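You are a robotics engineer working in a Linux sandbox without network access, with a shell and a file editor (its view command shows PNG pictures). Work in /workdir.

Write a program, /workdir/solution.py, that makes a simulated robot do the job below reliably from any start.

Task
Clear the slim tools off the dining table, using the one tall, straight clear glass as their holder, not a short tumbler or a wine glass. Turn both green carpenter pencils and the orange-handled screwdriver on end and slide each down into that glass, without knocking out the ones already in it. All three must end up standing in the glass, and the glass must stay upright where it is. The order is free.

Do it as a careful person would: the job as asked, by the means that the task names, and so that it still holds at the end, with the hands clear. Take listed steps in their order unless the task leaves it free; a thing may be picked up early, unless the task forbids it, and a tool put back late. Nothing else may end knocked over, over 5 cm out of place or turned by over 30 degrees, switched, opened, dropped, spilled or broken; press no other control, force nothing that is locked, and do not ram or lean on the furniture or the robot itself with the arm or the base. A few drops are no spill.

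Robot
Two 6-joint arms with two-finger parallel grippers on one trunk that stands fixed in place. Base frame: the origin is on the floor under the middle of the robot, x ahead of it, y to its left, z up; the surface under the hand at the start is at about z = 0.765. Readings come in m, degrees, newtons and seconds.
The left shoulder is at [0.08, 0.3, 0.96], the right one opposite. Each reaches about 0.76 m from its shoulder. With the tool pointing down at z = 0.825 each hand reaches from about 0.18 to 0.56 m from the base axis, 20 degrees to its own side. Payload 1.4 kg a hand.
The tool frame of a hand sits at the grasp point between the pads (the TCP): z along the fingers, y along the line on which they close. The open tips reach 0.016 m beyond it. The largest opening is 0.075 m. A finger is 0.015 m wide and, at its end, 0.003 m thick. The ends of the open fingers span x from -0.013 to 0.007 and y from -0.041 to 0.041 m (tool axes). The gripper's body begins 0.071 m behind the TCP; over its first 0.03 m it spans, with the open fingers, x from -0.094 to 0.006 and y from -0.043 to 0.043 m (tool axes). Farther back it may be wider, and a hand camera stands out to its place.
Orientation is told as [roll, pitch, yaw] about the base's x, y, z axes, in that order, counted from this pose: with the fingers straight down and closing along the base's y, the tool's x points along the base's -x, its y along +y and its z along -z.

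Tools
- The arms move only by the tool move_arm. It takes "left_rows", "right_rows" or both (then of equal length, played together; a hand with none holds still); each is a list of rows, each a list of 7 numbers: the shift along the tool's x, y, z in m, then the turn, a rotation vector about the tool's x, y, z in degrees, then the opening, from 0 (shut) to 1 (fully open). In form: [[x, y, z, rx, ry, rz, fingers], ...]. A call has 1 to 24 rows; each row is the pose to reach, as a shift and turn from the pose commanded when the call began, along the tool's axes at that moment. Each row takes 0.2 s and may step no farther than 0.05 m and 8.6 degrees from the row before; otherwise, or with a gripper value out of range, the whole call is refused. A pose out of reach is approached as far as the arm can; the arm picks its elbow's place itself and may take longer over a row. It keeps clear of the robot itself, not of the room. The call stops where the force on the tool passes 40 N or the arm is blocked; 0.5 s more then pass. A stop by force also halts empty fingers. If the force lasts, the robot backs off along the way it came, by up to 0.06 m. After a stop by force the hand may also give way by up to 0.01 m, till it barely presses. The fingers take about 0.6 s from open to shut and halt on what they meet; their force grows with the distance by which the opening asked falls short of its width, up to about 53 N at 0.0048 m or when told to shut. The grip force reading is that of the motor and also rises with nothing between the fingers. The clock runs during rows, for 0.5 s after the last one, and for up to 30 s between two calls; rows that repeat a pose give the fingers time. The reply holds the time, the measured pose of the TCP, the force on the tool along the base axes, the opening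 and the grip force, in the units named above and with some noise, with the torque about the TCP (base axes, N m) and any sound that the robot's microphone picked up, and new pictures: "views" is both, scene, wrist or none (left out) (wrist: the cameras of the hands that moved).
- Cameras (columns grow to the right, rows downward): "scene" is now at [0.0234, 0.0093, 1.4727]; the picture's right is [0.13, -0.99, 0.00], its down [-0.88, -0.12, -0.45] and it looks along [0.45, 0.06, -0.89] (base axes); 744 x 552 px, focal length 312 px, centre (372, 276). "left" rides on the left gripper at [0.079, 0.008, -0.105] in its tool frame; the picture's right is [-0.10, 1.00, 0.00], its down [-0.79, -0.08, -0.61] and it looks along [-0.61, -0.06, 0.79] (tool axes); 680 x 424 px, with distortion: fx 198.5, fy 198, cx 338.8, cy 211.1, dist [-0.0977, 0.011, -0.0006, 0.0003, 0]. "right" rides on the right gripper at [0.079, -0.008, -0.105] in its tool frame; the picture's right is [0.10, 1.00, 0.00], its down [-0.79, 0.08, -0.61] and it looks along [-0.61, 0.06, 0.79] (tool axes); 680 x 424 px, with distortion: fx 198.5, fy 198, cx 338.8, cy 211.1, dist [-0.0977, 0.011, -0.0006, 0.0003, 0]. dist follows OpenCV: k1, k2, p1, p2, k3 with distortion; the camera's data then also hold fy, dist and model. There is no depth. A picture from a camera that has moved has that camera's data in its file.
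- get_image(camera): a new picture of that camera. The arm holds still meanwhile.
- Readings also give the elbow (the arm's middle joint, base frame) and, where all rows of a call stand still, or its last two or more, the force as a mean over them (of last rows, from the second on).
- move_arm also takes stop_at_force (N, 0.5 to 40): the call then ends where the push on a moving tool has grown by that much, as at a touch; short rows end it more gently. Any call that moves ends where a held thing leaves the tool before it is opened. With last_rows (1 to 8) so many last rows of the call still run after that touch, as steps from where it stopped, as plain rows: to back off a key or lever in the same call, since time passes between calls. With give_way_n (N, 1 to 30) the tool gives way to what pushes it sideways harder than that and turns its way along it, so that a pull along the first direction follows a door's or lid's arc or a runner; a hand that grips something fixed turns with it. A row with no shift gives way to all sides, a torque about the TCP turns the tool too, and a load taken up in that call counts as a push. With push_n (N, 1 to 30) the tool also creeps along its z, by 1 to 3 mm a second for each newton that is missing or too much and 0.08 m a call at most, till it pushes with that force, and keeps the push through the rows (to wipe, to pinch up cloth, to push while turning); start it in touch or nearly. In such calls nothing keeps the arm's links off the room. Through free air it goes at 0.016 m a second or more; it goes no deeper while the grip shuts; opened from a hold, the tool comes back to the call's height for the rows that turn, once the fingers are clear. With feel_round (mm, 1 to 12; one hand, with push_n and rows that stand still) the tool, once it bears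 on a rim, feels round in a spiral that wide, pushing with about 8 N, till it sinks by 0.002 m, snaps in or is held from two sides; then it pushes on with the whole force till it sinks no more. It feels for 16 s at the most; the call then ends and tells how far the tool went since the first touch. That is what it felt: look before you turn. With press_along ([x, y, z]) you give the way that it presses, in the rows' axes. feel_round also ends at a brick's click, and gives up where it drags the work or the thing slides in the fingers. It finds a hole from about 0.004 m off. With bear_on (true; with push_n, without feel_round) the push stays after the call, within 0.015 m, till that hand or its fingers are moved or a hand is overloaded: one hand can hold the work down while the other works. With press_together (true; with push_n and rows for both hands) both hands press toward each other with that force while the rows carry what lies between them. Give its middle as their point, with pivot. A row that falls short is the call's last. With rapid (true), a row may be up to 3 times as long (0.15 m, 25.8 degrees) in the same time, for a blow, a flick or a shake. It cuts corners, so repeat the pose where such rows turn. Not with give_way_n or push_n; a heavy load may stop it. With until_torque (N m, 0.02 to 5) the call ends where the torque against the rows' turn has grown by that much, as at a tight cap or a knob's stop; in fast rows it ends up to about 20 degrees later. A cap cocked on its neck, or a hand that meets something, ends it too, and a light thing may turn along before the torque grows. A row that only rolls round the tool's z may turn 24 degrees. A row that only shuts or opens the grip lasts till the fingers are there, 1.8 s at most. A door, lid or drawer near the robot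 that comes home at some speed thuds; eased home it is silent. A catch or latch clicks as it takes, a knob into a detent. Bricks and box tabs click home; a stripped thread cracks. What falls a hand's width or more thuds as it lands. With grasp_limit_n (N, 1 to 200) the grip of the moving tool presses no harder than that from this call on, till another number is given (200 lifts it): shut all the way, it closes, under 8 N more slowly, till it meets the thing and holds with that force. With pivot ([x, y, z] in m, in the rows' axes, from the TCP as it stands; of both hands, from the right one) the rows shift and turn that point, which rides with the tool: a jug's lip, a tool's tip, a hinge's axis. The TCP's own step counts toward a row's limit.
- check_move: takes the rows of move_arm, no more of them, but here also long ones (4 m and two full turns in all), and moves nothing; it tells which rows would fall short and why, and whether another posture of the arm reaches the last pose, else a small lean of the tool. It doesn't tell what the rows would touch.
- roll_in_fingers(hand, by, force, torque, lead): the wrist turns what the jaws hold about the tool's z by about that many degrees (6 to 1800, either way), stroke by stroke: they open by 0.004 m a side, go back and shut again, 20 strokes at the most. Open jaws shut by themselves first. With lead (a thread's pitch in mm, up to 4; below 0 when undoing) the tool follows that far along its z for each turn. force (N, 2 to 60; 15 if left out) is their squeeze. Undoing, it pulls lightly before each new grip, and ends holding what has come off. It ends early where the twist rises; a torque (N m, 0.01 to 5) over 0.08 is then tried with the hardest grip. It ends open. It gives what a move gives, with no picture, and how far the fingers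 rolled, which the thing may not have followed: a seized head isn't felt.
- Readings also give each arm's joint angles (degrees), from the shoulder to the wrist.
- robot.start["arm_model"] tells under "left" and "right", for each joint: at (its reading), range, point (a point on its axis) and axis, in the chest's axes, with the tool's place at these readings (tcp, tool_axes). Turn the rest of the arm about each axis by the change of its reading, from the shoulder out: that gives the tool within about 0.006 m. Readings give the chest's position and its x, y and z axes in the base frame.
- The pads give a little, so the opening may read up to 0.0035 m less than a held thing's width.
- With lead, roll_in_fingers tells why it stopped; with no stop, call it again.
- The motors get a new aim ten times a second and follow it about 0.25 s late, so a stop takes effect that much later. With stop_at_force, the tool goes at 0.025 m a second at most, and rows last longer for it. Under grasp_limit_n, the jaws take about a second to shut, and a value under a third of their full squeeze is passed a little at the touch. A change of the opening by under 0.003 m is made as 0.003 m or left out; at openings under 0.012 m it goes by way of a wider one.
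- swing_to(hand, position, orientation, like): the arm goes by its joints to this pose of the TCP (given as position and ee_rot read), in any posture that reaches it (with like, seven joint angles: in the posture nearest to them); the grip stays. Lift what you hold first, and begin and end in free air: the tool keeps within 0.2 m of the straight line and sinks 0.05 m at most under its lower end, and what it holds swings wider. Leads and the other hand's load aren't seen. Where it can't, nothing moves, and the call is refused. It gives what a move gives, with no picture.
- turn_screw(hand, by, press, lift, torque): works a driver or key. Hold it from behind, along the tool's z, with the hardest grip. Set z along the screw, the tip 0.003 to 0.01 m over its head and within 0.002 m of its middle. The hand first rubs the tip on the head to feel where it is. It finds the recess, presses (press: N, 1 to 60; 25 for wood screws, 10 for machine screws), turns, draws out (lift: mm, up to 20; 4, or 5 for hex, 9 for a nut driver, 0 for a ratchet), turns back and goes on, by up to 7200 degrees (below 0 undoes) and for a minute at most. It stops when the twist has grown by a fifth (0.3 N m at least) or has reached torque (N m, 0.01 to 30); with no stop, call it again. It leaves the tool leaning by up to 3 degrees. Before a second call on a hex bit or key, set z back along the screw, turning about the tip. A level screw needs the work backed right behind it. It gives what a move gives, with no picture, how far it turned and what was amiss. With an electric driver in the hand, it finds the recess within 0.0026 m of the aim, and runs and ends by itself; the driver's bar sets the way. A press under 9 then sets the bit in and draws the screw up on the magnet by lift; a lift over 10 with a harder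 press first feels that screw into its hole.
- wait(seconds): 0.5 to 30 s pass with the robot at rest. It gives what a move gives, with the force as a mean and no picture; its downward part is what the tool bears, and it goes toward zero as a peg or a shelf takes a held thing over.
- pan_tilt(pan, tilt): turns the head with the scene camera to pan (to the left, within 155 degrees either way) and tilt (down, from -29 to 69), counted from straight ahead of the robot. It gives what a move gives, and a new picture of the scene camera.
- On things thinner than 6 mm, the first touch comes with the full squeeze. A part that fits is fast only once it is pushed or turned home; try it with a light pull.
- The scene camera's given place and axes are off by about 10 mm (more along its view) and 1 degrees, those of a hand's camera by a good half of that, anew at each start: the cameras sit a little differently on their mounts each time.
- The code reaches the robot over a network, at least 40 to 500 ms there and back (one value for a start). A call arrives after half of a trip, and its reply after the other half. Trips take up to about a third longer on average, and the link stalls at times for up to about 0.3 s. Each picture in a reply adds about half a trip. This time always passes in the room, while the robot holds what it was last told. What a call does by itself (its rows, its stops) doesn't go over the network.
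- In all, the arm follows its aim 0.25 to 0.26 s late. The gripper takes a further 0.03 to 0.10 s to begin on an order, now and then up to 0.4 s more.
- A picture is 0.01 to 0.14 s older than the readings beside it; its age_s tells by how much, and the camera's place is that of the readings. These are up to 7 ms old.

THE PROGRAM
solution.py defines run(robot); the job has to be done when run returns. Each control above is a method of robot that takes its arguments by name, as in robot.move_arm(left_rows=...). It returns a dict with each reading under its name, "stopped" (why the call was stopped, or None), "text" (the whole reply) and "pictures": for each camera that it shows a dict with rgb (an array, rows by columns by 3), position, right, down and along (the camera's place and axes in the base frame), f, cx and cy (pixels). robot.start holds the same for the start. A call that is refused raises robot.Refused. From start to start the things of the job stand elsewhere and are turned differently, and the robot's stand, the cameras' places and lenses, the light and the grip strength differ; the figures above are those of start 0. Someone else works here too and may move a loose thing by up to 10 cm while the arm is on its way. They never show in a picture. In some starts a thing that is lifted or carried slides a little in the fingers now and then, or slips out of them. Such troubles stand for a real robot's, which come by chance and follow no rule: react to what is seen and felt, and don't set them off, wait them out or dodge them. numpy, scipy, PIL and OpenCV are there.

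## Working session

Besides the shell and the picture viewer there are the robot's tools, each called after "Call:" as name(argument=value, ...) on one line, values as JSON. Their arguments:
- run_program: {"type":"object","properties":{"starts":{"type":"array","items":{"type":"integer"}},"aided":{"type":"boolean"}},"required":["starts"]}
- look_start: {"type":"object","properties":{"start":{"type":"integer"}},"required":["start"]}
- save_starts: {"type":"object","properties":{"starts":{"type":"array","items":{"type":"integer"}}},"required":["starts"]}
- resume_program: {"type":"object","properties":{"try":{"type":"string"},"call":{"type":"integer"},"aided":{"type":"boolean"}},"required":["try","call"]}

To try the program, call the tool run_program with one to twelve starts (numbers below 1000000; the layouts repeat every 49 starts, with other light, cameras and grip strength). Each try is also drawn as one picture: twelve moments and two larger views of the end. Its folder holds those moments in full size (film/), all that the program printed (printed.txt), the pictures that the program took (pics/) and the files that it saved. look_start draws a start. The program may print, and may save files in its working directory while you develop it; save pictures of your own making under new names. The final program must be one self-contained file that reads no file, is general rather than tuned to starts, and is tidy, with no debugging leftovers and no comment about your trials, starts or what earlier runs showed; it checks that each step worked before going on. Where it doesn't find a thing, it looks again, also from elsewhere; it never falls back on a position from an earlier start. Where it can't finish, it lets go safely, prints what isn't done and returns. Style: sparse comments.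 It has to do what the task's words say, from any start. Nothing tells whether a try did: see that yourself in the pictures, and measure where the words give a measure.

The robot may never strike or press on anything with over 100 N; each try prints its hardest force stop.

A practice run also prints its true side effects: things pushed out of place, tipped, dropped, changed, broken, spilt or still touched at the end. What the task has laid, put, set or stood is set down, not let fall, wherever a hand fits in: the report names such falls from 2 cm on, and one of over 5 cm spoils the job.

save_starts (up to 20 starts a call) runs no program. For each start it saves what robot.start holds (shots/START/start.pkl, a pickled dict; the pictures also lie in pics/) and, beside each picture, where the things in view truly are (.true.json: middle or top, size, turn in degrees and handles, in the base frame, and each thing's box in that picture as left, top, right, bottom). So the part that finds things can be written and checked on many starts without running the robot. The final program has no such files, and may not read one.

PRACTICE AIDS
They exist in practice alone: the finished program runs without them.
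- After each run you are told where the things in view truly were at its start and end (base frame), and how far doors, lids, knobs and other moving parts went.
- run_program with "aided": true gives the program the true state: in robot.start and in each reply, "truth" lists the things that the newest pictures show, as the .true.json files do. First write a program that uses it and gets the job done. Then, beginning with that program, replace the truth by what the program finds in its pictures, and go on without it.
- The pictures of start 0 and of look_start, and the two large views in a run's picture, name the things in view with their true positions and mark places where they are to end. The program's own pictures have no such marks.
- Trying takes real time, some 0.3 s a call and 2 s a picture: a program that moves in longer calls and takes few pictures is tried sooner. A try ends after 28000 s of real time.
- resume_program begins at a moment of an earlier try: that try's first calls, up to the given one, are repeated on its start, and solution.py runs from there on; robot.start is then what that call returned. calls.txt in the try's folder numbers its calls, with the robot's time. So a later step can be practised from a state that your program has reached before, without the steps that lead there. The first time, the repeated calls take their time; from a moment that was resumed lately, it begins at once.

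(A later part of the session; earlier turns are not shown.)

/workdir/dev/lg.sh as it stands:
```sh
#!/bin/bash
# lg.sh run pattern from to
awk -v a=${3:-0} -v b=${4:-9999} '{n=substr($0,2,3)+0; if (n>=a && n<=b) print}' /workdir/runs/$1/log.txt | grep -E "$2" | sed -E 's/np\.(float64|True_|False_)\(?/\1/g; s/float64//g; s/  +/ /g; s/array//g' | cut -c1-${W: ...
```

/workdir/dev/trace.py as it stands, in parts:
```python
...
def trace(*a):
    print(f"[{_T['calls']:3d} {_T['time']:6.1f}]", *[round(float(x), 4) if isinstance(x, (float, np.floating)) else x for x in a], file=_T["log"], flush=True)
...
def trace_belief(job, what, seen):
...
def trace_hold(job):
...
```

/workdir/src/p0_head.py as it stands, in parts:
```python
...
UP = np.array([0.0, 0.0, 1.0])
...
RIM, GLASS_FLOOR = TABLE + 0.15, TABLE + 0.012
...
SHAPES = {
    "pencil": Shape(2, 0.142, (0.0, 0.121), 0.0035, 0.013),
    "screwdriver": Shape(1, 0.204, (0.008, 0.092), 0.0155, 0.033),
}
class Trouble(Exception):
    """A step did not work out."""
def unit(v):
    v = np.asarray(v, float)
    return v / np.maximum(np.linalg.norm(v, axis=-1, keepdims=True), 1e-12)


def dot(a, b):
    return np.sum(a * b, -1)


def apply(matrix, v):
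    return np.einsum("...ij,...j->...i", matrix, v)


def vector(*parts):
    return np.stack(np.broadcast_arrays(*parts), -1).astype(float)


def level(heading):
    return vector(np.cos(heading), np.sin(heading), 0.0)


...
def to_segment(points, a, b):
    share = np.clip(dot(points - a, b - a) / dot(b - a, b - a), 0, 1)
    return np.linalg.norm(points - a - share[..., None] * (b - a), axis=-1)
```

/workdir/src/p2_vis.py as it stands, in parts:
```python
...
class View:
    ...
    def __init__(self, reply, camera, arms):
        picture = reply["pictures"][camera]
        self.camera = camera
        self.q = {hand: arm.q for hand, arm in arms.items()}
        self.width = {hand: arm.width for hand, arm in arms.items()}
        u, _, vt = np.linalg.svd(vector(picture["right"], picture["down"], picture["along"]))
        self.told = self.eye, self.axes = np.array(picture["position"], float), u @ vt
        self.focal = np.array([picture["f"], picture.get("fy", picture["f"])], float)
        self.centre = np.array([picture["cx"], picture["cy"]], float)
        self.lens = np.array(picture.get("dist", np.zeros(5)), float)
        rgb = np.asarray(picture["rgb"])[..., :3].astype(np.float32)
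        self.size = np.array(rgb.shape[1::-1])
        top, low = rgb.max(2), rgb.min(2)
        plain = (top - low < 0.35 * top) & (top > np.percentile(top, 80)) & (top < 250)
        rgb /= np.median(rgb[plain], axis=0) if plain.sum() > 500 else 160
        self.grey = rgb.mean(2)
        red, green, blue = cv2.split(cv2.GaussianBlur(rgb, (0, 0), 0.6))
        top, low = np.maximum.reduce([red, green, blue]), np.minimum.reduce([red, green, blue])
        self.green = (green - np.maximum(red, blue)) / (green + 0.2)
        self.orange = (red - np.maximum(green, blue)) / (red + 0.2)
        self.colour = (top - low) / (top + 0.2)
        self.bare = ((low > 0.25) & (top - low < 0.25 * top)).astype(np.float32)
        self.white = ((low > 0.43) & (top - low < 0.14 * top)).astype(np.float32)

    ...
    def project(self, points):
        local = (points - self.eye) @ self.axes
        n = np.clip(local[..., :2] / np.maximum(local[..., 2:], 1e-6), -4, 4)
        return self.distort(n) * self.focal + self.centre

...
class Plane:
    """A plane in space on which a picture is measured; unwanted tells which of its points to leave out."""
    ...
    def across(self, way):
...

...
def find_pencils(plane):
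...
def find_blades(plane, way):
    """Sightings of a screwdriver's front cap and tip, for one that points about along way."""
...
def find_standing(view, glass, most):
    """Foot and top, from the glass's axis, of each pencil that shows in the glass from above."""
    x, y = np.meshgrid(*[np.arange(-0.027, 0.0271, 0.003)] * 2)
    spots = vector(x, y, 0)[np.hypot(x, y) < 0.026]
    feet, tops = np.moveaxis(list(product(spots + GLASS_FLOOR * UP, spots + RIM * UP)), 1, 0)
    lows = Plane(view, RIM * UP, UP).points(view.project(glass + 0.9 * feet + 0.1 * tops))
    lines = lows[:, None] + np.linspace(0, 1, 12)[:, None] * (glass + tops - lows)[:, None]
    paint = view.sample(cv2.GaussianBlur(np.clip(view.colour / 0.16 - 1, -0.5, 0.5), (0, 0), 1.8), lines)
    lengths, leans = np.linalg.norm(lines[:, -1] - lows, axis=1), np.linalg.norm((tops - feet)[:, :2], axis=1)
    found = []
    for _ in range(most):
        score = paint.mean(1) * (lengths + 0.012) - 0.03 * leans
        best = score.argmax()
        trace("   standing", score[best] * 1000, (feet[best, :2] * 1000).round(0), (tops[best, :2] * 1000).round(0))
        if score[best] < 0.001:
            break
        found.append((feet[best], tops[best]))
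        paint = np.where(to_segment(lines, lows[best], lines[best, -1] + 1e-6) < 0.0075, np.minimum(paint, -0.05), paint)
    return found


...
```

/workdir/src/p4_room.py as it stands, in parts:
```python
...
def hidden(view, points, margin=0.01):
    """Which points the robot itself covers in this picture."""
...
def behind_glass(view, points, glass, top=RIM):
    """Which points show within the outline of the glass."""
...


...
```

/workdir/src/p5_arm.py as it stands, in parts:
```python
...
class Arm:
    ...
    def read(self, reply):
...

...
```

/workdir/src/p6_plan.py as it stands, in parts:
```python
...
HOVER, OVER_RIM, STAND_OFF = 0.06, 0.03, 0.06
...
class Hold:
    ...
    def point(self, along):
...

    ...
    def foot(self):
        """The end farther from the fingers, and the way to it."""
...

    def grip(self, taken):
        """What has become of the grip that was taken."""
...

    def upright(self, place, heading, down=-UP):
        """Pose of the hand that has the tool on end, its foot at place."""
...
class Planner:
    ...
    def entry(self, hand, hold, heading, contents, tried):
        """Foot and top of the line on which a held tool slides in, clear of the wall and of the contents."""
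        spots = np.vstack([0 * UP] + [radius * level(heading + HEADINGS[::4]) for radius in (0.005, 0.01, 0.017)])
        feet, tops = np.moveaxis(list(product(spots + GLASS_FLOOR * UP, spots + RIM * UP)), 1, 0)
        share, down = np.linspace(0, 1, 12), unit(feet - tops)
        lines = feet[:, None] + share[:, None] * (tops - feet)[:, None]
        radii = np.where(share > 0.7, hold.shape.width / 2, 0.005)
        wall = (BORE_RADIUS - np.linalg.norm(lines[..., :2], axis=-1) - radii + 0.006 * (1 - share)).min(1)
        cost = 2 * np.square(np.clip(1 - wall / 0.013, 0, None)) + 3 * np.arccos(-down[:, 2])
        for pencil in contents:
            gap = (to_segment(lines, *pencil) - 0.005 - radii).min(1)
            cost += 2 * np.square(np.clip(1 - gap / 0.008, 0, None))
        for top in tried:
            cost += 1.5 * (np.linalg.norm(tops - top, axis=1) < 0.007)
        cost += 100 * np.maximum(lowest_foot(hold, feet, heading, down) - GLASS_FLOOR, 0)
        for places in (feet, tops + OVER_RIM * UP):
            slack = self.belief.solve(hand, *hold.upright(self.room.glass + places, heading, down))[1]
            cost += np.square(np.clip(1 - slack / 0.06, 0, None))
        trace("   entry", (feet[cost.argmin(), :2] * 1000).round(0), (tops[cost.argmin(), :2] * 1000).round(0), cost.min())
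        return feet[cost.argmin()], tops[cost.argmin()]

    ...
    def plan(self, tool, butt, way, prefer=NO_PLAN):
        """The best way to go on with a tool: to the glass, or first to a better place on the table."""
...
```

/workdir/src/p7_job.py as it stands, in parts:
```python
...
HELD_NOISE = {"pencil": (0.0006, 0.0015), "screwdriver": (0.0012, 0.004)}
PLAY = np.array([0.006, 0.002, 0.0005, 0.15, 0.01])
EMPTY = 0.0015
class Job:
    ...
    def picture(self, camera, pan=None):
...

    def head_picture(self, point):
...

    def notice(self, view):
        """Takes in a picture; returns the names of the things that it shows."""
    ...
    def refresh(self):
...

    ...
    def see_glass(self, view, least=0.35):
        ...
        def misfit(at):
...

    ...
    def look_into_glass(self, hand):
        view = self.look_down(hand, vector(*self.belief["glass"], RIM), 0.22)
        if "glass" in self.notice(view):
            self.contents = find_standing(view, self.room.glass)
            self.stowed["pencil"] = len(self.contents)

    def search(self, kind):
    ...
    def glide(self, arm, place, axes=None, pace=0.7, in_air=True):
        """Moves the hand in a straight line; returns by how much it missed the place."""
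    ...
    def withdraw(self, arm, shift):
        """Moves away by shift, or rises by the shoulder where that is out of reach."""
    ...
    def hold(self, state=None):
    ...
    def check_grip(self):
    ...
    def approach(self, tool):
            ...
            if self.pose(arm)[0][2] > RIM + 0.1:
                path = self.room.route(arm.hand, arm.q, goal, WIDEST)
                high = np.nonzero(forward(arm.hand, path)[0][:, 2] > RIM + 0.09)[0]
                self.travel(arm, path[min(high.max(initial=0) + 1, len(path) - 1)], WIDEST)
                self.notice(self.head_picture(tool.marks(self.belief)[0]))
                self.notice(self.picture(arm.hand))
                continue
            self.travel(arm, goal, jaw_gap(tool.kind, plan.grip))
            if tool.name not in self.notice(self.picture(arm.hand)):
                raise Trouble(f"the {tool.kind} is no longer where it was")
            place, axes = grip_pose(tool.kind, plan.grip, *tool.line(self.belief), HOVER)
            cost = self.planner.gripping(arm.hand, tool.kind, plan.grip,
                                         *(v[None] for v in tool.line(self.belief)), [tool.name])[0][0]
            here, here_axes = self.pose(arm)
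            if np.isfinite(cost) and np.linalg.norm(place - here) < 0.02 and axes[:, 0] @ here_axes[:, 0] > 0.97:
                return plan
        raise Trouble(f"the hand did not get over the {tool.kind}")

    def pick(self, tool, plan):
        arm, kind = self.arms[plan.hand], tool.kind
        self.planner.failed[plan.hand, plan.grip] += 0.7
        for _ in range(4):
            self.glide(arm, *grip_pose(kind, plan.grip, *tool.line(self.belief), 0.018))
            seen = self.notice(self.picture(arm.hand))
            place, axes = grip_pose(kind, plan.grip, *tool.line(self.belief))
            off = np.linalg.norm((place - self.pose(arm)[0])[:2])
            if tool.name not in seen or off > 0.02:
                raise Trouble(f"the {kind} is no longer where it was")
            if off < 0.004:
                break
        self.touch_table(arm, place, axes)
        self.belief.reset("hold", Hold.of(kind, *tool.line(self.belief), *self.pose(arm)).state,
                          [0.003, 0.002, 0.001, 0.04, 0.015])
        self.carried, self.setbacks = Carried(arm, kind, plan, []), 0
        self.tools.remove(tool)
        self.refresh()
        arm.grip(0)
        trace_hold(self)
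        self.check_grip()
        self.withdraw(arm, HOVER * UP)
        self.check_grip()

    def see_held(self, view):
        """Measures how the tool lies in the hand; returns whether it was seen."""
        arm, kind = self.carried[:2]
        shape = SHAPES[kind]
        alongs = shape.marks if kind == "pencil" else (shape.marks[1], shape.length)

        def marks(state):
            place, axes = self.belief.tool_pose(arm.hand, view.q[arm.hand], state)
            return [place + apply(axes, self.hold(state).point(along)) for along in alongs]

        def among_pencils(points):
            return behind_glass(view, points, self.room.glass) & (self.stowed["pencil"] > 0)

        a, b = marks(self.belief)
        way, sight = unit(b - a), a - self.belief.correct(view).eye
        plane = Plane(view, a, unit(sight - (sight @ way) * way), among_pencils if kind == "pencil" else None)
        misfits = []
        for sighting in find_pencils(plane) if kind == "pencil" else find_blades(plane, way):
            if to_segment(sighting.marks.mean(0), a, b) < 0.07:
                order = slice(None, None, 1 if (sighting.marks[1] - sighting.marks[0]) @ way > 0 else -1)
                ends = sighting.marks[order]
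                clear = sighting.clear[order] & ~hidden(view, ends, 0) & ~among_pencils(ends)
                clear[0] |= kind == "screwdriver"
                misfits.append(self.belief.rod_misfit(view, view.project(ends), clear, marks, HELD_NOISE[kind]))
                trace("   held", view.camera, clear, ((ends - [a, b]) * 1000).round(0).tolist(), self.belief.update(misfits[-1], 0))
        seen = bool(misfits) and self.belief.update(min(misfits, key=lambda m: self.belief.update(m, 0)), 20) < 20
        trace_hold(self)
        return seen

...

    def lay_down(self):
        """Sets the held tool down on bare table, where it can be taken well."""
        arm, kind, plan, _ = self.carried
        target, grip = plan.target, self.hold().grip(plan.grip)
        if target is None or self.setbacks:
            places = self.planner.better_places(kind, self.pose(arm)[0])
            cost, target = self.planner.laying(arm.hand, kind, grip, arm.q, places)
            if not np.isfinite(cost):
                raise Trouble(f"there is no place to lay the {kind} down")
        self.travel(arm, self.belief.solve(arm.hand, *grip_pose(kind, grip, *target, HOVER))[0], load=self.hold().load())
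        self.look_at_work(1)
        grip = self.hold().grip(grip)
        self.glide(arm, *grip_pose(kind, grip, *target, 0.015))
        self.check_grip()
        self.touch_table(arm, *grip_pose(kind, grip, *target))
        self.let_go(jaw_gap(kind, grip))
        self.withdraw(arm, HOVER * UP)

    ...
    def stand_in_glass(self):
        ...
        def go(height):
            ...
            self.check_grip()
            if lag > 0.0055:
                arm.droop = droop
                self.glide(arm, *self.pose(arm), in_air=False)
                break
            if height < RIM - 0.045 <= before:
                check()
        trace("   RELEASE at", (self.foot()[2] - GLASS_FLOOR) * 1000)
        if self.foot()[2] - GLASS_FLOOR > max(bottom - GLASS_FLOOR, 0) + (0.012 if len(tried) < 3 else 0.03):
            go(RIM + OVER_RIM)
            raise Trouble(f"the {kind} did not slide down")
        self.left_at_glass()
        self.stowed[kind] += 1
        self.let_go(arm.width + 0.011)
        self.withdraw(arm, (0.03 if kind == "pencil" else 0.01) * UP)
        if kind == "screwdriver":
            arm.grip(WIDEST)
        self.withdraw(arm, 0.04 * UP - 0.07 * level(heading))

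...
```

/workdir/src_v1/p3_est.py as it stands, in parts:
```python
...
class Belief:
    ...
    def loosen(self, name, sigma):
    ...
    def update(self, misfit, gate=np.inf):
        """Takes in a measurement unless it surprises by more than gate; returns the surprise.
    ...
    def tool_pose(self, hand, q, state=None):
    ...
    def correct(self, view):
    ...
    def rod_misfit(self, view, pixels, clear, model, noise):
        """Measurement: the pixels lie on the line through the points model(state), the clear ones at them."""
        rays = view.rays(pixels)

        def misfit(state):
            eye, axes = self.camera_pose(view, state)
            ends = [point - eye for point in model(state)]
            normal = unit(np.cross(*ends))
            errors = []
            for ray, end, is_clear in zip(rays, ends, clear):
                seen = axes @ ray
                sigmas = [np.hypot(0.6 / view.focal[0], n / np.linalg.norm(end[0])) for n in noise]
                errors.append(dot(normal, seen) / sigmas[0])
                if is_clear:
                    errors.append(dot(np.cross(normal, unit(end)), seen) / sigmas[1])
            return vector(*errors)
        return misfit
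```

View /workdir/dev/a.png

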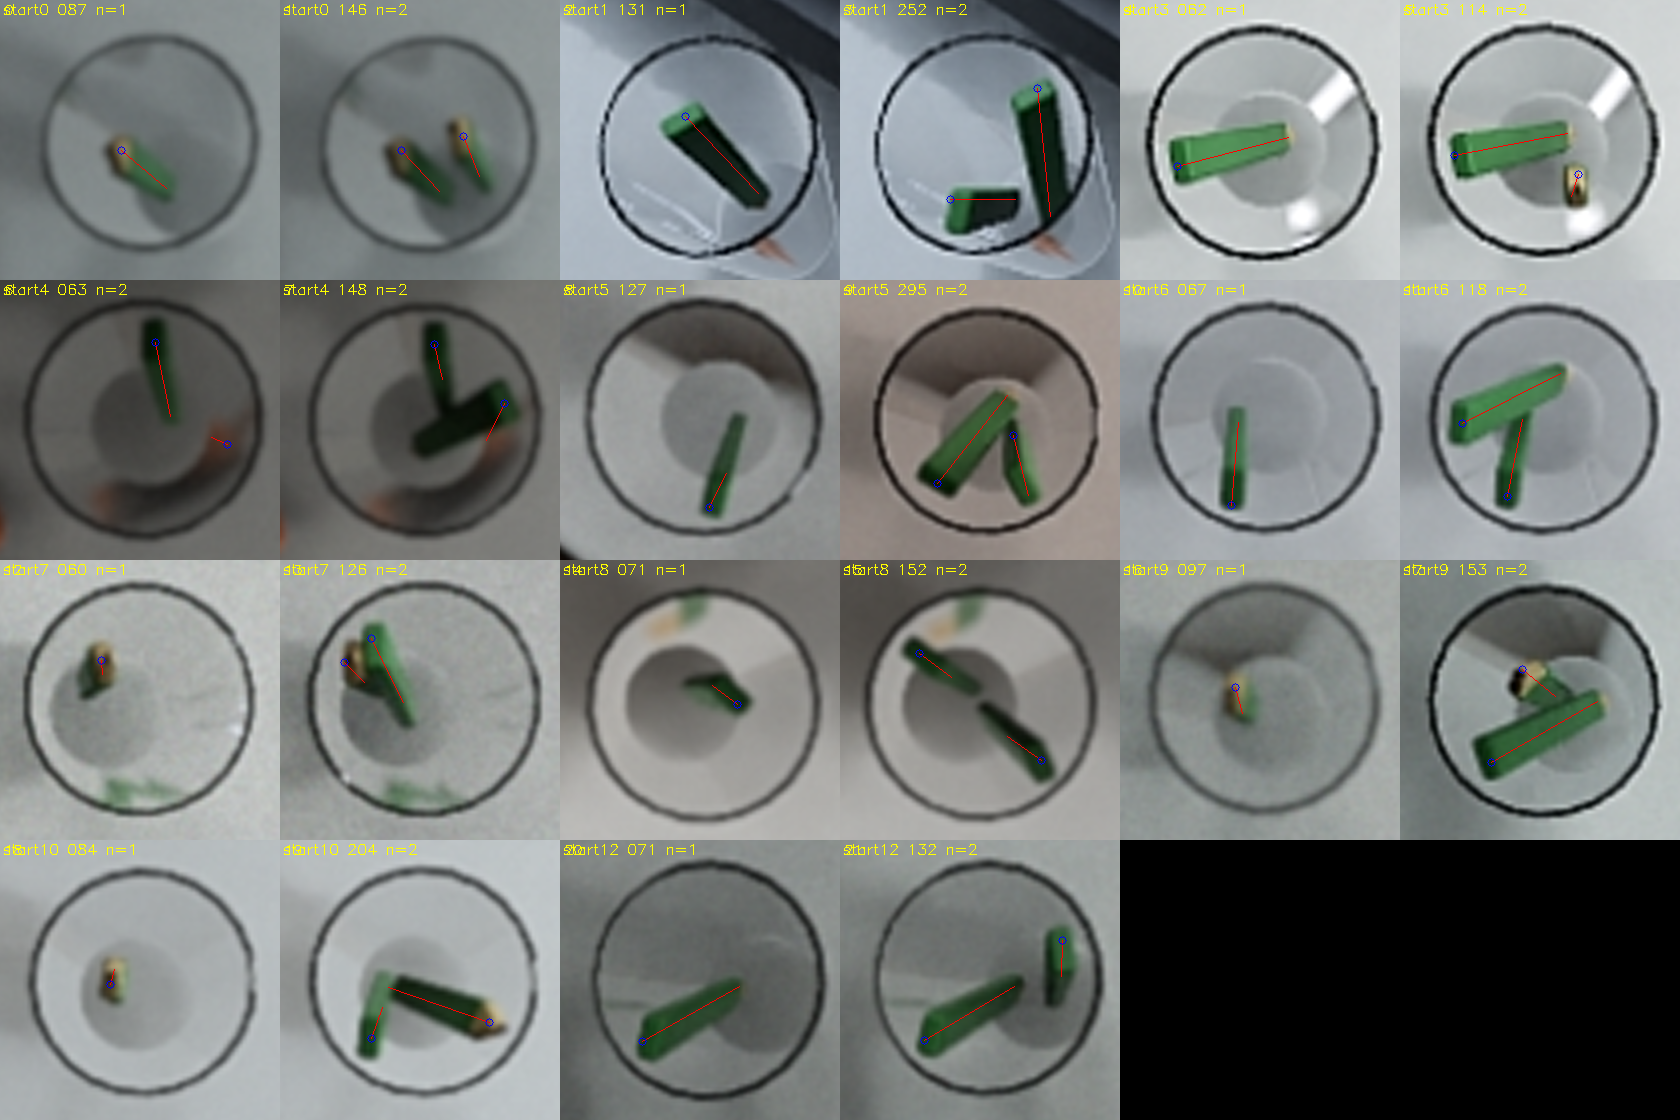

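```bash
cd /workdir && python3 - <<'EOF'
def sub(path, old, new, count=1):
    s=open(path).read()
    assert old in s, (path, old)
    open(path,'w').write(s.replace(old,new,count))
V='src/p2_vis.py'
sub(V,'''        self.colour = (top - low) / (top + 0.2)
''','''        self.green_or_wood = (green - blue) / (top + 0.1)
''')
sub(V,'''np.clip(view.colour / 0.16 - 1, -0.5, 0.5), (0, 0), 1.8)''','''np.clip(view.green_or_wood / 0.14 - 1, -0.5, 0.5), (0, 0), 1.5)''')
sub(V,'''    lengths, leans = np.linalg.norm(lines[:, -1] - lows, axis=1), np.linalg.norm((tops - feet)[:, :2], axis=1)
    found = []
''','''    lengths, found = np.linalg.norm(lines[:, -1] - lows, axis=1), []
    # A pencil stands straight, or else it leans on the wall.
    unlikely = np.clip(0.022 - np.hypot(*tops.T[:2]), 0, np.hypot(*(tops - feet).T[:2]))
''')
sub(V,'''- 0.03 * leans''','''- 0.15 * unlikely''')

P='src/p6_plan.py'
sub(P,'''        cost = 2 * np.square(np.clip(1 - wall / 0.013, 0, None)) + 3 * np.arccos(-down[:, 2])
''','''        cost = 2 * np.square(np.clip(1 - wall / 0.013, 0, None)) + 2 * np.arccos(-down[:, 2])
        if hold.kind == "pencil":
            # Let go with a lean, it falls against the wall and leaves the middle free.
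            lean = np.hypot(down @ level(heading) / 0.1, down @ level(heading + np.pi / 2) / 0.15)
            cost += 1.5 * np.clip(1 - lean, 0, None)
            cost += sum(0.25 * (1 + unit(down * (1, 1, 0)) @ unit(top * (1, 1, 0))) for _, top in contents)
''')

J='src/p7_job.py'
sub(J,'''            self.contents = find_standing(view, self.room.glass)
            self.stowed["pencil"] = len(self.contents)
''','''            self.contents = find_standing(view, self.room.glass, min(len(self.contents) + 1, SHAPES["pencil"].count))
            self.stowed["pencil"] = self.contents and max(len(self.contents), self.stowed["pencil"]) or 0
''')
sub(J,'''        self.planner.failed[plan.hand, plan.grip] += 0.7
        for _ in range(4):''','''        for _ in range(4):''')
sub(J,'''            if tool.name not in self.notice(self.picture(arm.hand)):
                raise Trouble(f"the {tool.kind} is no longer where it was")
''','''            if tool.name not in self.notice(self.picture(arm.hand)):
                self.planner.failed[plan.hand, plan.grip] += 0.7
                raise Trouble(f"the {tool.kind} is no longer where it was")
''')
sub(J,'''        self.tools.remove(tool)
        self.refresh()
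        arm.grip(0)
''','''        self.planner.failed[plan.hand, plan.grip] += 0.7
        self.tools.remove(tool)
        self.refresh()
        arm.grip(0)
''')
s=open(J).read()
a=s.index('    def see_held('); b=s.index('    def lay_down(')
s=s[:a]+'''    def held_sightings(self, view):
        """Measurements of the held tool in a picture: each of its line alone, and with its marks."""
        arm, kind = self.carried[:2]
        shape = SHAPES[kind]
        alongs = np.array(shape.marks if kind == "pencil" else (shape.marks[1], shape.length))

        def marks(state):
            place, axes = self.belief.tool_pose(arm.hand, view.q[arm.hand], state)
            return [place + apply(axes, self.hold(state).point(along)) for along in alongs]

        def among_pencils(points):
            return behind_glass(view, points, self.room.glass) & (self.stowed["pencil"] > 0)

        a, b = marks(self.belief)
        way, sight = unit(b - a), a - self.belief.correct(view).eye
        plane = Plane(view, a, unit(sight - (sight @ way) * way), among_pencils if kind == "pencil" else None)
        for sighting in find_pencils(plane) if kind == "pencil" else find_blades(plane, way):
            if to_segment(sighting.marks.mean(0), a, b) < 0.07:
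                order = slice(None, None, 1 if (sighting.marks[1] - sighting.marks[0]) @ way > 0 else -1)
                ends = sighting.marks[order]
                clear = sighting.clear[order] & ~hidden(view, ends, 0) & ~among_pencils(ends)
                clear[0] |= kind == "screwdriver"
                clear &= np.abs(alongs - self.hold().state[0]) > 0.025
                trace("   held", view.camera, clear, ((ends - [a, b]) * 1000).round(0).tolist())
                yield self.belief.rod_misfit(view, view.project(ends), clear, marks, HELD_NOISE[kind])

    def see_held(self, views):
        """Measures how the tool lies in the hand; returns whether it was seen."""
        seen = False
        sightings = [list(self.held_sightings(view)) for view in views]
        for part in (slice(0, 2), slice(2, None)):
            for options in sightings:
                misfits = [lambda state, misfit=misfit: misfit(state)[:, part] for misfit in options]
                surprises = [self.belief.update(misfit, 0) for misfit in misfits]
                if options:
                    options[:] = [options[np.argmin(surprises)]] * (min(surprises) < 14)
                    seen |= self.belief.update(misfits[np.argmin(surprises)], 14) < 14
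                    trace("    fit", part.start, np.round(surprises, 1))
        trace_hold(self)
        return seen

    def look_at_work(self, play):
        """Looks at the glass and at the held tool, which may have slid by play; returns if each was seen."""
        self.check_grip()
        views = [self.picture(self.carried.arm.hand), self.head_picture(self.room.glass)]
        glass = any([self.see_glass(view) for view in views[::-1]])
        self.refresh()
        self.belief.loosen("hold", play * PLAY)
        held = self.see_held(views)
        trace_belief(self, "both", (glass, held))
        return glass, held

'''+s[b:]
s=s.replace('''PLAY = np.array([0.006, 0.002, 0.0005, 0.15, 0.01])''','''PLAY = np.array([0.007, 0.002, 0.0005, 0.2, 0.01])''')
s=s.replace('''        if self.foot()[2] - GLASS_FLOOR > max(bottom - GLASS_FLOOR, 0) + (0.012 if len(tried) < 3 else 0.03):
            go(RIM + OVER_RIM)
''','''        if self.foot()[2] > max(bottom, GLASS_FLOOR) + (0.012 if len(tried) < 3 else 0.03):
            if kind == "screwdriver" and self.contents and self.foot()[2] < RIM - 0.08:
                # The handle rests on a pencil: rocking it tips that pencil toward the wall.
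                nearest = min((end for _, end in self.contents), key=lambda end: np.linalg.norm(end - top))
                rocked = unit(down - 0.13 * unit(nearest - top + 1e-6))
                self.glide(arm, *self.hold().upright(self.foot() - 0.003 * UP, heading, rocked), 0.4, in_air=False)
                self.withdraw(arm, 0.015 * UP)
            go(RIM + OVER_RIM)
''')
open(J,'w').write(s)
sub('src/p3_est.py','''            errors = []
            for ray, end, is_clear in zip(rays, ends, clear):
                seen = axes @ ray
                sigmas = [np.hypot(0.6 / view.focal[0], n / np.linalg.norm(end[0])) for n in noise]
                errors.append(dot(normal, seen) / sigmas[0])
                if is_clear:
                    errors.append(dot(np.cross(normal, unit(end)), seen) / sigmas[1])
            return vector(*errors)
''','''            across, along = [], []
            for ray, end, is_clear in zip(rays, ends, clear):
                seen = axes @ ray
                sigmas = [np.hypot(0.6 / view.focal[0], n / np.linalg.norm(end[0])) for n in noise]
                across.append(dot(normal, seen) / sigmas[0])
                along.append(is_clear * dot(np.cross(normal, unit(end)), seen) / sigmas[1])
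            return vector(*across, *along)
''')
sub('src/p3_est.py','''        """Measurement: the pixels lie on the line through the points model(state), the clear ones at them."""''','''        """Measurement: both pixels lie on the line through the points model(state), and the clear ones at them."""''')
sub(J,'''"""Measurements of the held tool in a picture: each of its line alone, and with its marks."""''','''"""A measurement for each thing in the picture that may be the held tool."""''')
sub(J,'''        """Measures how the tool lies in the hand; returns whether it was seen."""''','''        """Measures how the tool lies in the hand, first by its line, then by its marks; returns if it was seen."""''')
EOF
python3 dev/build.py; python3 dev/tops.py 010_start{0,1,3,4,5,6,7,8,9,10} 009_start12; dev/lg.sh 010_start1 "SETB|RELEASE|entry|PLAN|standing|PLACED" | cut -c1-140 | uniq -f2;  dev/lg.sh 010_start3 "SETB|RELEASE|entry" ; dev/lg.sh 010_start9 "SETB|RELEASE|entry"
```

```text
1684 lines
[ 7 17.5] PLACED pencil 1 [ 0.1675 -0.5765 0.7685]
[ 7 17.5] PLACED screwdriver 2 [ 0.3837 -0.1312 0.7805]
[ 10 31.9] PLAN pencil 1 Plan(cost=9.836755927403866), hand='right', grip=Grip(at=0.065, side=-1, tilt=-45, lean=0, skew=0, cost=0.75), targ
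[ 12 41.0] PLACED pencil 3 [ 0.1014 -0.4871 0.7685]
[ 14 46.3] PLAN pencil 1 Plan(cost=9.226797564670278), hand='right', grip=Grip(at=0.065, side=-1, tilt=0, lean=8, skew=0, cost=1.5), target=
[ 17 57.9] PLACED pencil 3 [ 0.1107 -0.4896 0.7685]
[ 17 57.9] PLAN pencil 1 Plan(cost=9.334996571651462), hand='right', grip=Grip(at=0.065, side=-1, tilt=0, lean=8, skew=0, cost=1.5), target=
[ 42 112.1] PLACED pencil 4 [ 0.5612 -0.0694 0.7685]
[ 42 112.1] PLAN pencil 3 Plan(cost=23.095737010829666), hand='right', grip=Grip(at=0.065, side=1, tilt=20, lean=0, skew=0, cost=0.333333333
[ 45 125.2] PLAN pencil 3 Plan(cost=23.09557124197004), hand='right', grip=Grip(at=0.065, side=1, tilt=20, lean=0, skew=0, cost=0.3333333333
[ 66 167.4] PLACED pencil 5 [ 0.2855 -0.5104 0.7685]
[ 66 167.4] PLAN pencil 4 Plan(cost=2.5273859917487416), hand='left', grip=Grip(at=0.018, side=1, tilt=28, lean=0, skew=0, cost=0), target=N
[ 72 191.4] PLAN pencil 4 Plan(cost=2.654419901909262), hand='left', grip=Grip(at=0.018, side=1, tilt=28, lean=0, skew=0, cost=0), target=No
[ 86 220.8] entry [-4. -9.] [-4. -9.] 0.6238
[105 240.7] RELEASE at 0.1316
[111 254.2] standing 2.1379 [[-6.0, -9.0], [-9.0, -21.0]]
[111 254.2] standing -0.2602 [[-3.0, -24.0], [3.0, 23.0]]
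[116 270.1] PLAN pencil 5 Plan(cost=6.563501895200762), hand='right', grip=Grip(at=0.065, side=-1, tilt=20, lean=0, skew=0, cost=0.333333333
[119 286.3] PLAN pencil 5 Plan(cost=6.5567723652936145), hand='right', grip=Grip(at=0.065, side=-1, tilt=20, lean=0, skew=0, cost=0.33333333
[141 332.3] PLACED pencil 6 [ 0.5615 -0.0298 0.7685]
[141 332.3] PLAN pencil 6 Plan(cost=1.7167530256557457), hand='left', grip=Grip(at=0.018, side=1, tilt=28, lean=0, skew=0, cost=0), target=N
[145 343.9] PLAN pencil 6 Plan(cost=1.6933576799416157), hand='left', grip=Grip(at=0.018, side=1, tilt=28, lean=0, skew=0, cost=0), target=N
[156 358.7] SETBACK the left arm was stopped: stopped in row 5 (left hand): the held thing left the tool; the commanded pose is now the meas
[163 375.5] PLACED pencil 7 [ 0.5611 -0.0185 0.7685]
[163 375.5] PLAN pencil 7 Plan(cost=1.572748510634837), hand='left', grip=Grip(at=0.018, side=1, tilt=28, lean=0, skew=0, cost=0), target=No
[167 387.7] PLAN pencil 7 Plan(cost=1.6118480224190062), hand='left', grip=Grip(at=0.018, side=1, tilt=28, lean=0, skew=0, cost=0), target=N
[181 413.9] entry [4. 9.] [-2. -5.] 1.1605
[197 433.0] RELEASE at 50.0033
[198 437.2] SETBACK the pencil did not slide down
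[202 441.5] entry [4. 9.] [2. 5.] 1.3912
[220 460.1] RELEASE at 14.3106
[226 473.5] standing 5.6286 [[-15.0, -21.0], [-23.0, 3.0]]
[226 473.5] standing 4.1365 [[-0.0, -27.0], [22.0, 6.0]]
[231 489.2] PLAN screwdriver 2 Plan(cost=3.083507486233724), hand='left', grip=Grip(at=0.05, side=1, tilt=-5, lean=-12, skew=0, cost=1.8), t
[234 501.7] PLAN screwdriver 2 Plan(cost=3.090697473847624), hand='left', grip=Grip(at=0.05, side=1, tilt=-5, lean=-12, skew=0, cost=1.8), t
[248 522.5] entry [-9. 15.] [-0. 10.] 4.3864
[267 545.0] RELEASE at -3.6867
[ 27 70.3] entry [ -1. -10.] [ -1. -10.] 0.5872
[ 45 92.5] RELEASE at 10.6804
[ 72 159.3] entry [-16. -4.] [-5. -1.] 3.1066
[ 89 180.3] RELEASE at 26.3226
[147 354.1] entry [-12. -12.] [-7. -7.] 2.3192
[165 378.3] RELEASE at 32.0111
[166 382.1] SETBACK the screwdriver did not slide down
[170 386.7] entry [ -7. -16.] [ 1. -10.] 2.5525
[190 413.4] RELEASE at -6.465
[ 56 136.8] entry [4. 9.] [4. 9.] 0.6692
[ 75 154.5] RELEASE at 3.4757
[107 229.8] entry [ 6. -8.] [ 6. -8.] 0.2814
[126 249.1] RELEASE at 13.5329
[153 310.7] entry [17. -2.] [10. -1.] 4.7585
[170 328.6] RELEASE at 36.6716
[171 332.1] SETBACK the screwdriver did not slide down
[175 336.2] entry [ -2. -17.] [ 7. -16.] 5.7204
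[194 355.6] RELEASE at 2.5668
```

View /workdir/dev/a.png

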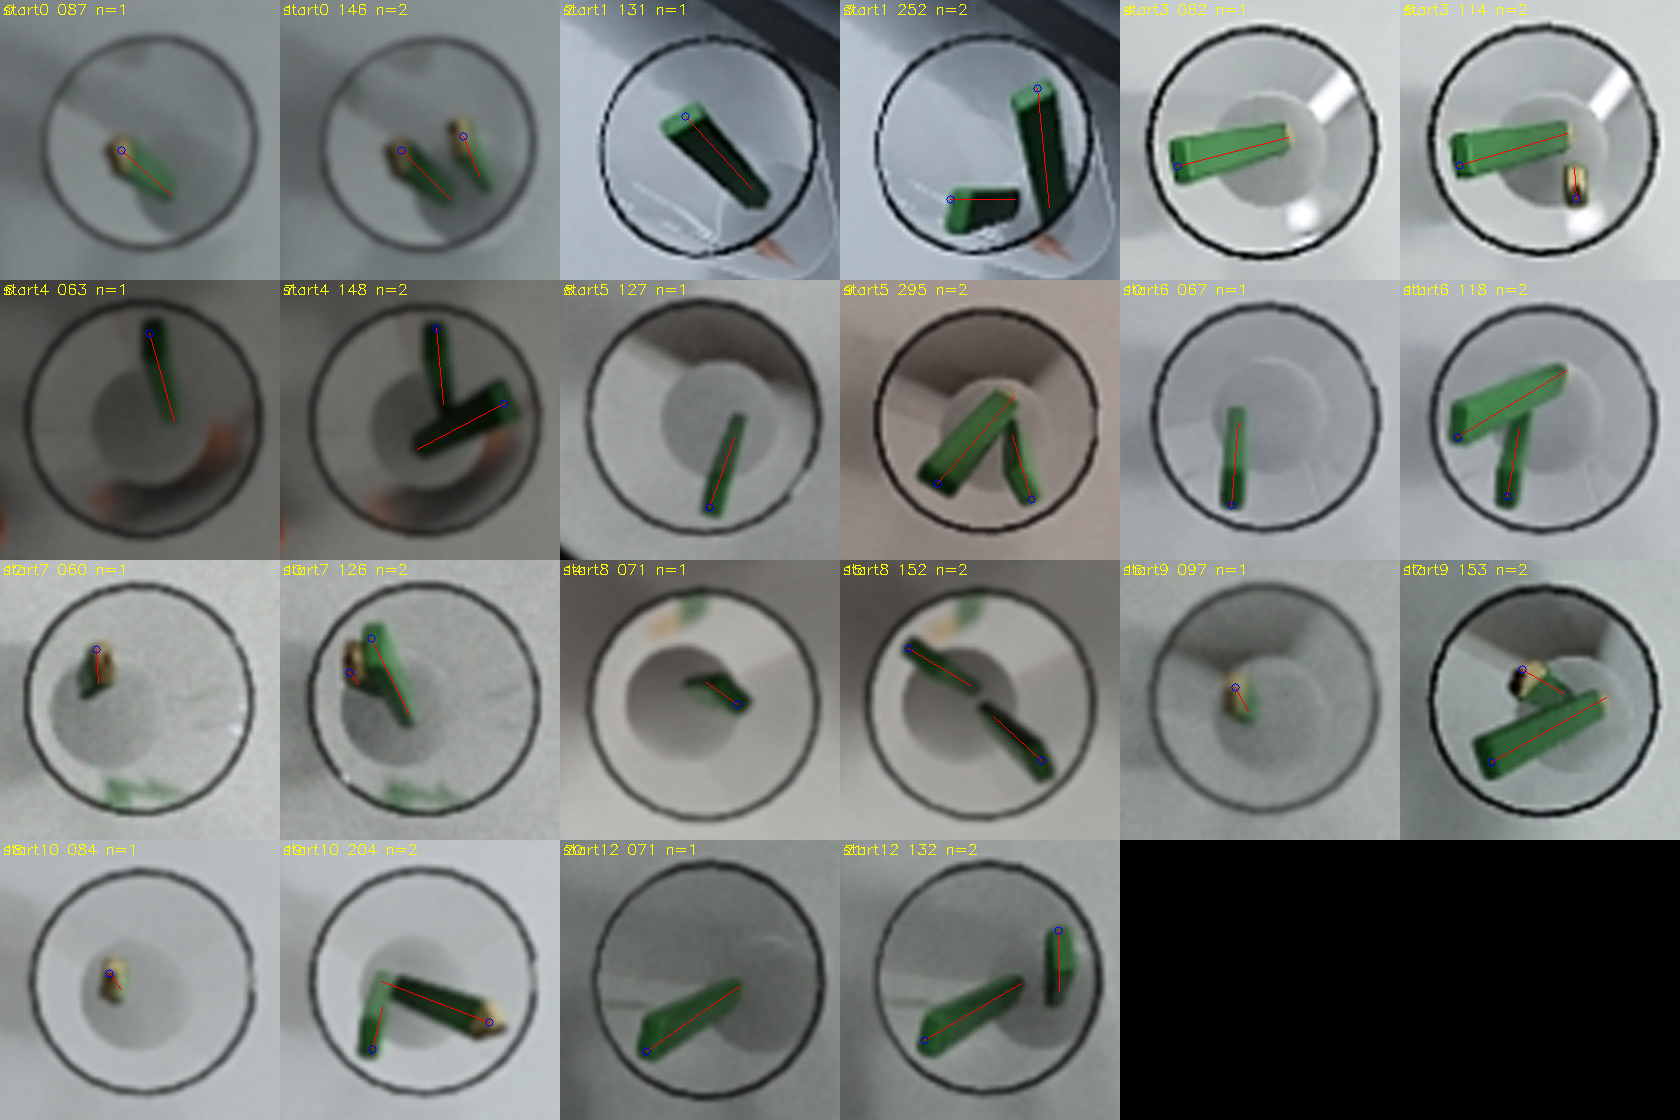

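```bash
cd /workdir && wc -l src/*.py && cat src/p0_head.py src/p1_kin.py && ls
```

```text
   61 src/p0_head.py
  100 src/p1_kin.py
  300 src/p2_vis.py
  111 src/p3_est.py
  149 src/p4_room.py
   56 src/p5_arm.py
  231 src/p6_plan.py
  621 src/p7_job.py
 1629 total
"""Stands both carpenter pencils and the screwdriver in the tall glass."""
from collections import Counter, namedtuple
from itertools import product

import cv2
import numpy as np
from scipy import ndimage
from scipy.spatial.transform import Rotation

UP = np.array([0.0, 0.0, 1.0])
TABLE = 0.765
RIM, GLASS_FLOOR = TABLE + 0.15, TABLE + 0.012
BORE_RADIUS, RIM_RADIUS, GLASS_RADIUS = 0.029, 0.031, 0.032

# Lengths run from the butt. The marks are the ends of the green paint, or the orange caps.
Shape = namedtuple("Shape", "count length marks height width")
SHAPES = {
    "pencil": Shape(2, 0.142, (0.0, 0.121), 0.0035, 0.013),
    "screwdriver": Shape(1, 0.204, (0.008, 0.092), 0.0155, 0.033),
}


class Trouble(Exception):
    """A step did not work out."""


def unit(v):
    v = np.asarray(v, float)
    return v / np.maximum(np.linalg.norm(v, axis=-1, keepdims=True), 1e-12)


def dot(a, b):
    return np.sum(a * b, -1)


def apply(matrix, v):
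    return np.einsum("...ij,...j->...i", matrix, v)


def vector(*parts):
    return np.stack(np.broadcast_arrays(*parts), -1).astype(float)


def level(heading):
    return vector(np.cos(heading), np.sin(heading), 0.0)


def turn(axis, angle):
    i, j = (axis + 1) % 3, (axis + 2) % 3
    matrix = np.zeros(np.shape(angle) + (3, 3))
    matrix[..., axis, axis] = 1
    matrix[..., i, i] = matrix[..., j, j] = np.cos(angle)
    matrix[..., j, i], matrix[..., i, j] = np.sin(angle), -np.sin(angle)
    return matrix


def to_segment(points, a, b):
    share = np.clip(dot(points - a, b - a) / dot(b - a, b - a), 0, 1)
    return np.linalg.norm(points - a - share[..., None] * (b - a), axis=-1)


# Arm model

SIDE = {"left": 1.0, "right": -1.0}
UPPER, FORE, WRIST, HAND, CRANK = 0.264, (0.245, 0.0, 0.06), 0.074, 0.1663, 0.044
LINKS = ((1, (0, 0, UPPER)), (1, FORE), (1, (WRIST, 0, 0)), (2, (0, 0, 0)), (0, (HAND, 0, -CRANK)))
MASSES = ((1.4, (0, 0, 0.132)), (1.0, (0.122, 0, 0.03)), (0.45, (0.037, 0, 0)), (0.35, (0.03, 0, 0)),
          (0.7, (0.076, 0, -0.014)))
TOOL_AXES = np.array([[0.0, 0, 1], [0, 1, 0], [-1, 0, 0]])
LOWEST, HIGHEST = np.radians([[-148, -88, -88, -88, -88, -118], [148, 118, 85, 88, 88, 118]])
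FRICTION = np.radians([0.2, 0.55, 0.42, 0.27, 0.32, 0.33])
PARKED = np.radians([0, -40, 0, 25, 0, 0])
WIDEST = 0.075
CAMERA, GAZE = np.array([0.079, 0.0, -0.105]), np.array([-0.5, 0.0, 0.866])
PLATE_LOW, PLATE_HIGH = np.array([-0.07, -0.42, 0.83]), np.array([0.165, 0.42, 0.87])

# Balls (x, y, z, radius) that cover the links, keyed by their frame in chain().
LINK_BALLS = {
    0: [(0, 0, z, 0.05) for z in (0.13, 0.2, 0.264)],
    1: [(x, 0, 0.06, 0.045) for x in (0.0, 0.06, 0.12, 0.18, 0.245)],
    2: [(WRIST, 0, z, 0.035) for z in (0.0, 0.035, 0.07)],
    5: [(-0.044, 0, -0.16, 0.035), (-0.044, 0, -0.12, 0.035), (0.088, 0, -0.119, 0.027), (0.03, 0, -0.12, 0.015)]
       + [(x, y, -0.082, 0.018) for x in (-0.078, -0.044, -0.01) for y in (-0.027, 0.027)],
}
FINGER_BALLS = np.array([(0, 0.001, 0.01, 0.006), (-0.008, 0.002, -0.004, 0.012), (-0.016, 0.005, -0.028, 0.02),
                         (-0.05, 0.008, -0.05, 0.018), (-0.014, 0.01, -0.056, 0.02), (-0.08, 0.008, -0.062, 0.014)])
LINK_COUNT = sum(map(len, LINK_BALLS.values()))


def joints(hand, reply):
    a, side = reply[hand + "_joint angles"], SIDE[hand]
    return np.radians([-side * a[0], a[1], a[3] - 90, a[4], side * (a[5] - 90), -side * a[6]])


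def mount(hand):
    return np.array([0.06, 0.3 * SIDE[hand], 0.96])


def chain(hand, q):
    """Place and axes of each link from the upper arm out; the last is the tool's."""
    axes = turn(2, q[..., 0])
    place = mount(hand) + 0.02 * axes[..., 0]
    frames = []
    for i, (axis, link) in enumerate(LINKS, 1):
        axes = axes @ turn(axis, q[..., i])
        frames.append((place, axes))
        place = place + axes @ link
    return frames + [(place, axes @ TOOL_AXES)]


def forward(hand, q):
    return chain(hand, q)[-1]


def inverse(hand, place, axes):
    """Joint angles for a tool pose, and their slack to the nearest limit (below 0: out of reach)."""
    wrist = place - CRANK * axes[..., 0] - HAND * axes[..., 2] - mount(hand)
    swing = np.arctan2(wrist[..., 1], wrist[..., 0])
    rest = turn(2, -swing) @ axes @ TOOL_AXES.T
    pitch = np.arctan2(-rest[..., 2, 0], rest[..., 0, 0])
    x = np.hypot(wrist[..., 0], wrist[..., 1]) - 0.02 - WRIST * np.cos(pitch)
    z = wrist[..., 2] + WRIST * np.sin(pitch)
    fore = np.linalg.norm(FORE)
    cosine = np.clip((x * x + z * z - UPPER ** 2 - fore ** 2) / (2 * UPPER * fore), -1, 1)
    bend = np.arccos(cosine)
    shoulder = np.arctan2(x, z) - np.arctan2(fore * np.sin(bend), UPPER + fore * cosine)
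    elbow = bend - np.arctan2(FORE[0], FORE[2])
    q = vector(swing, shoulder, elbow, (pitch - shoulder - elbow + np.pi) % (2 * np.pi) - np.pi,
               np.arcsin(np.clip(rest[..., 1, 0], -1, 1)), np.arctan2(-rest[..., 1, 2], rest[..., 1, 1]))
    return q, np.minimum(np.minimum(q - LOWEST, HIGHEST - q).min(-1), (bend - 0.15) / 2)


def gravity(hand, q):
    """Torque of the arm's weight on each joint."""
    frames = chain(hand, q)
    torque = np.zeros(np.shape(q))
    for k, (mass, centre) in enumerate(MASSES):
        point = frames[k][0] + frames[k][1] @ centre
        for j in range(k + 1):
            place, axes = frames[j]
            torque[..., j + 1] += dot(np.cross(point - place, -9.81 * mass * UP), axes[..., LINKS[j][0]])
    return torque


def balls(hand, q, width, load=()):
    """Centres and radii of balls over the links, then the fingers, then the load."""
    frames = chain(hand, q)
    fingers = FINGER_BALLS + (0, width / 2, 0, 0)
    groups = list(LINK_BALLS.items()) + [(5, fingers), (5, fingers * (1, -1, 1, 1)), (5, load)]
    groups = [(frames[k], np.reshape(group, (-1, 4))) for k, group in groups]
    centres = [place[..., None, :] + group[:, :3] @ np.swapaxes(axes, -1, -2) for (place, axes), group in groups]
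    return np.concatenate(centres, -2), np.concatenate([group[:, 3] for _, group in groups])


def hand_axes(ahead, above, tilt):
    """Tool axes with the camera's side toward ahead and the fingers tilted toward it from straight down."""
    cos, sin = np.cos(tilt)[..., None], np.sin(tilt)[..., None]
    x, z = cos * ahead + sin * above, sin * ahead - cos * above
    return np.stack([x, np.cross(z, x), z], -1)


dev
pics
runs
shots
solution.py
src
src_v1
start0
```

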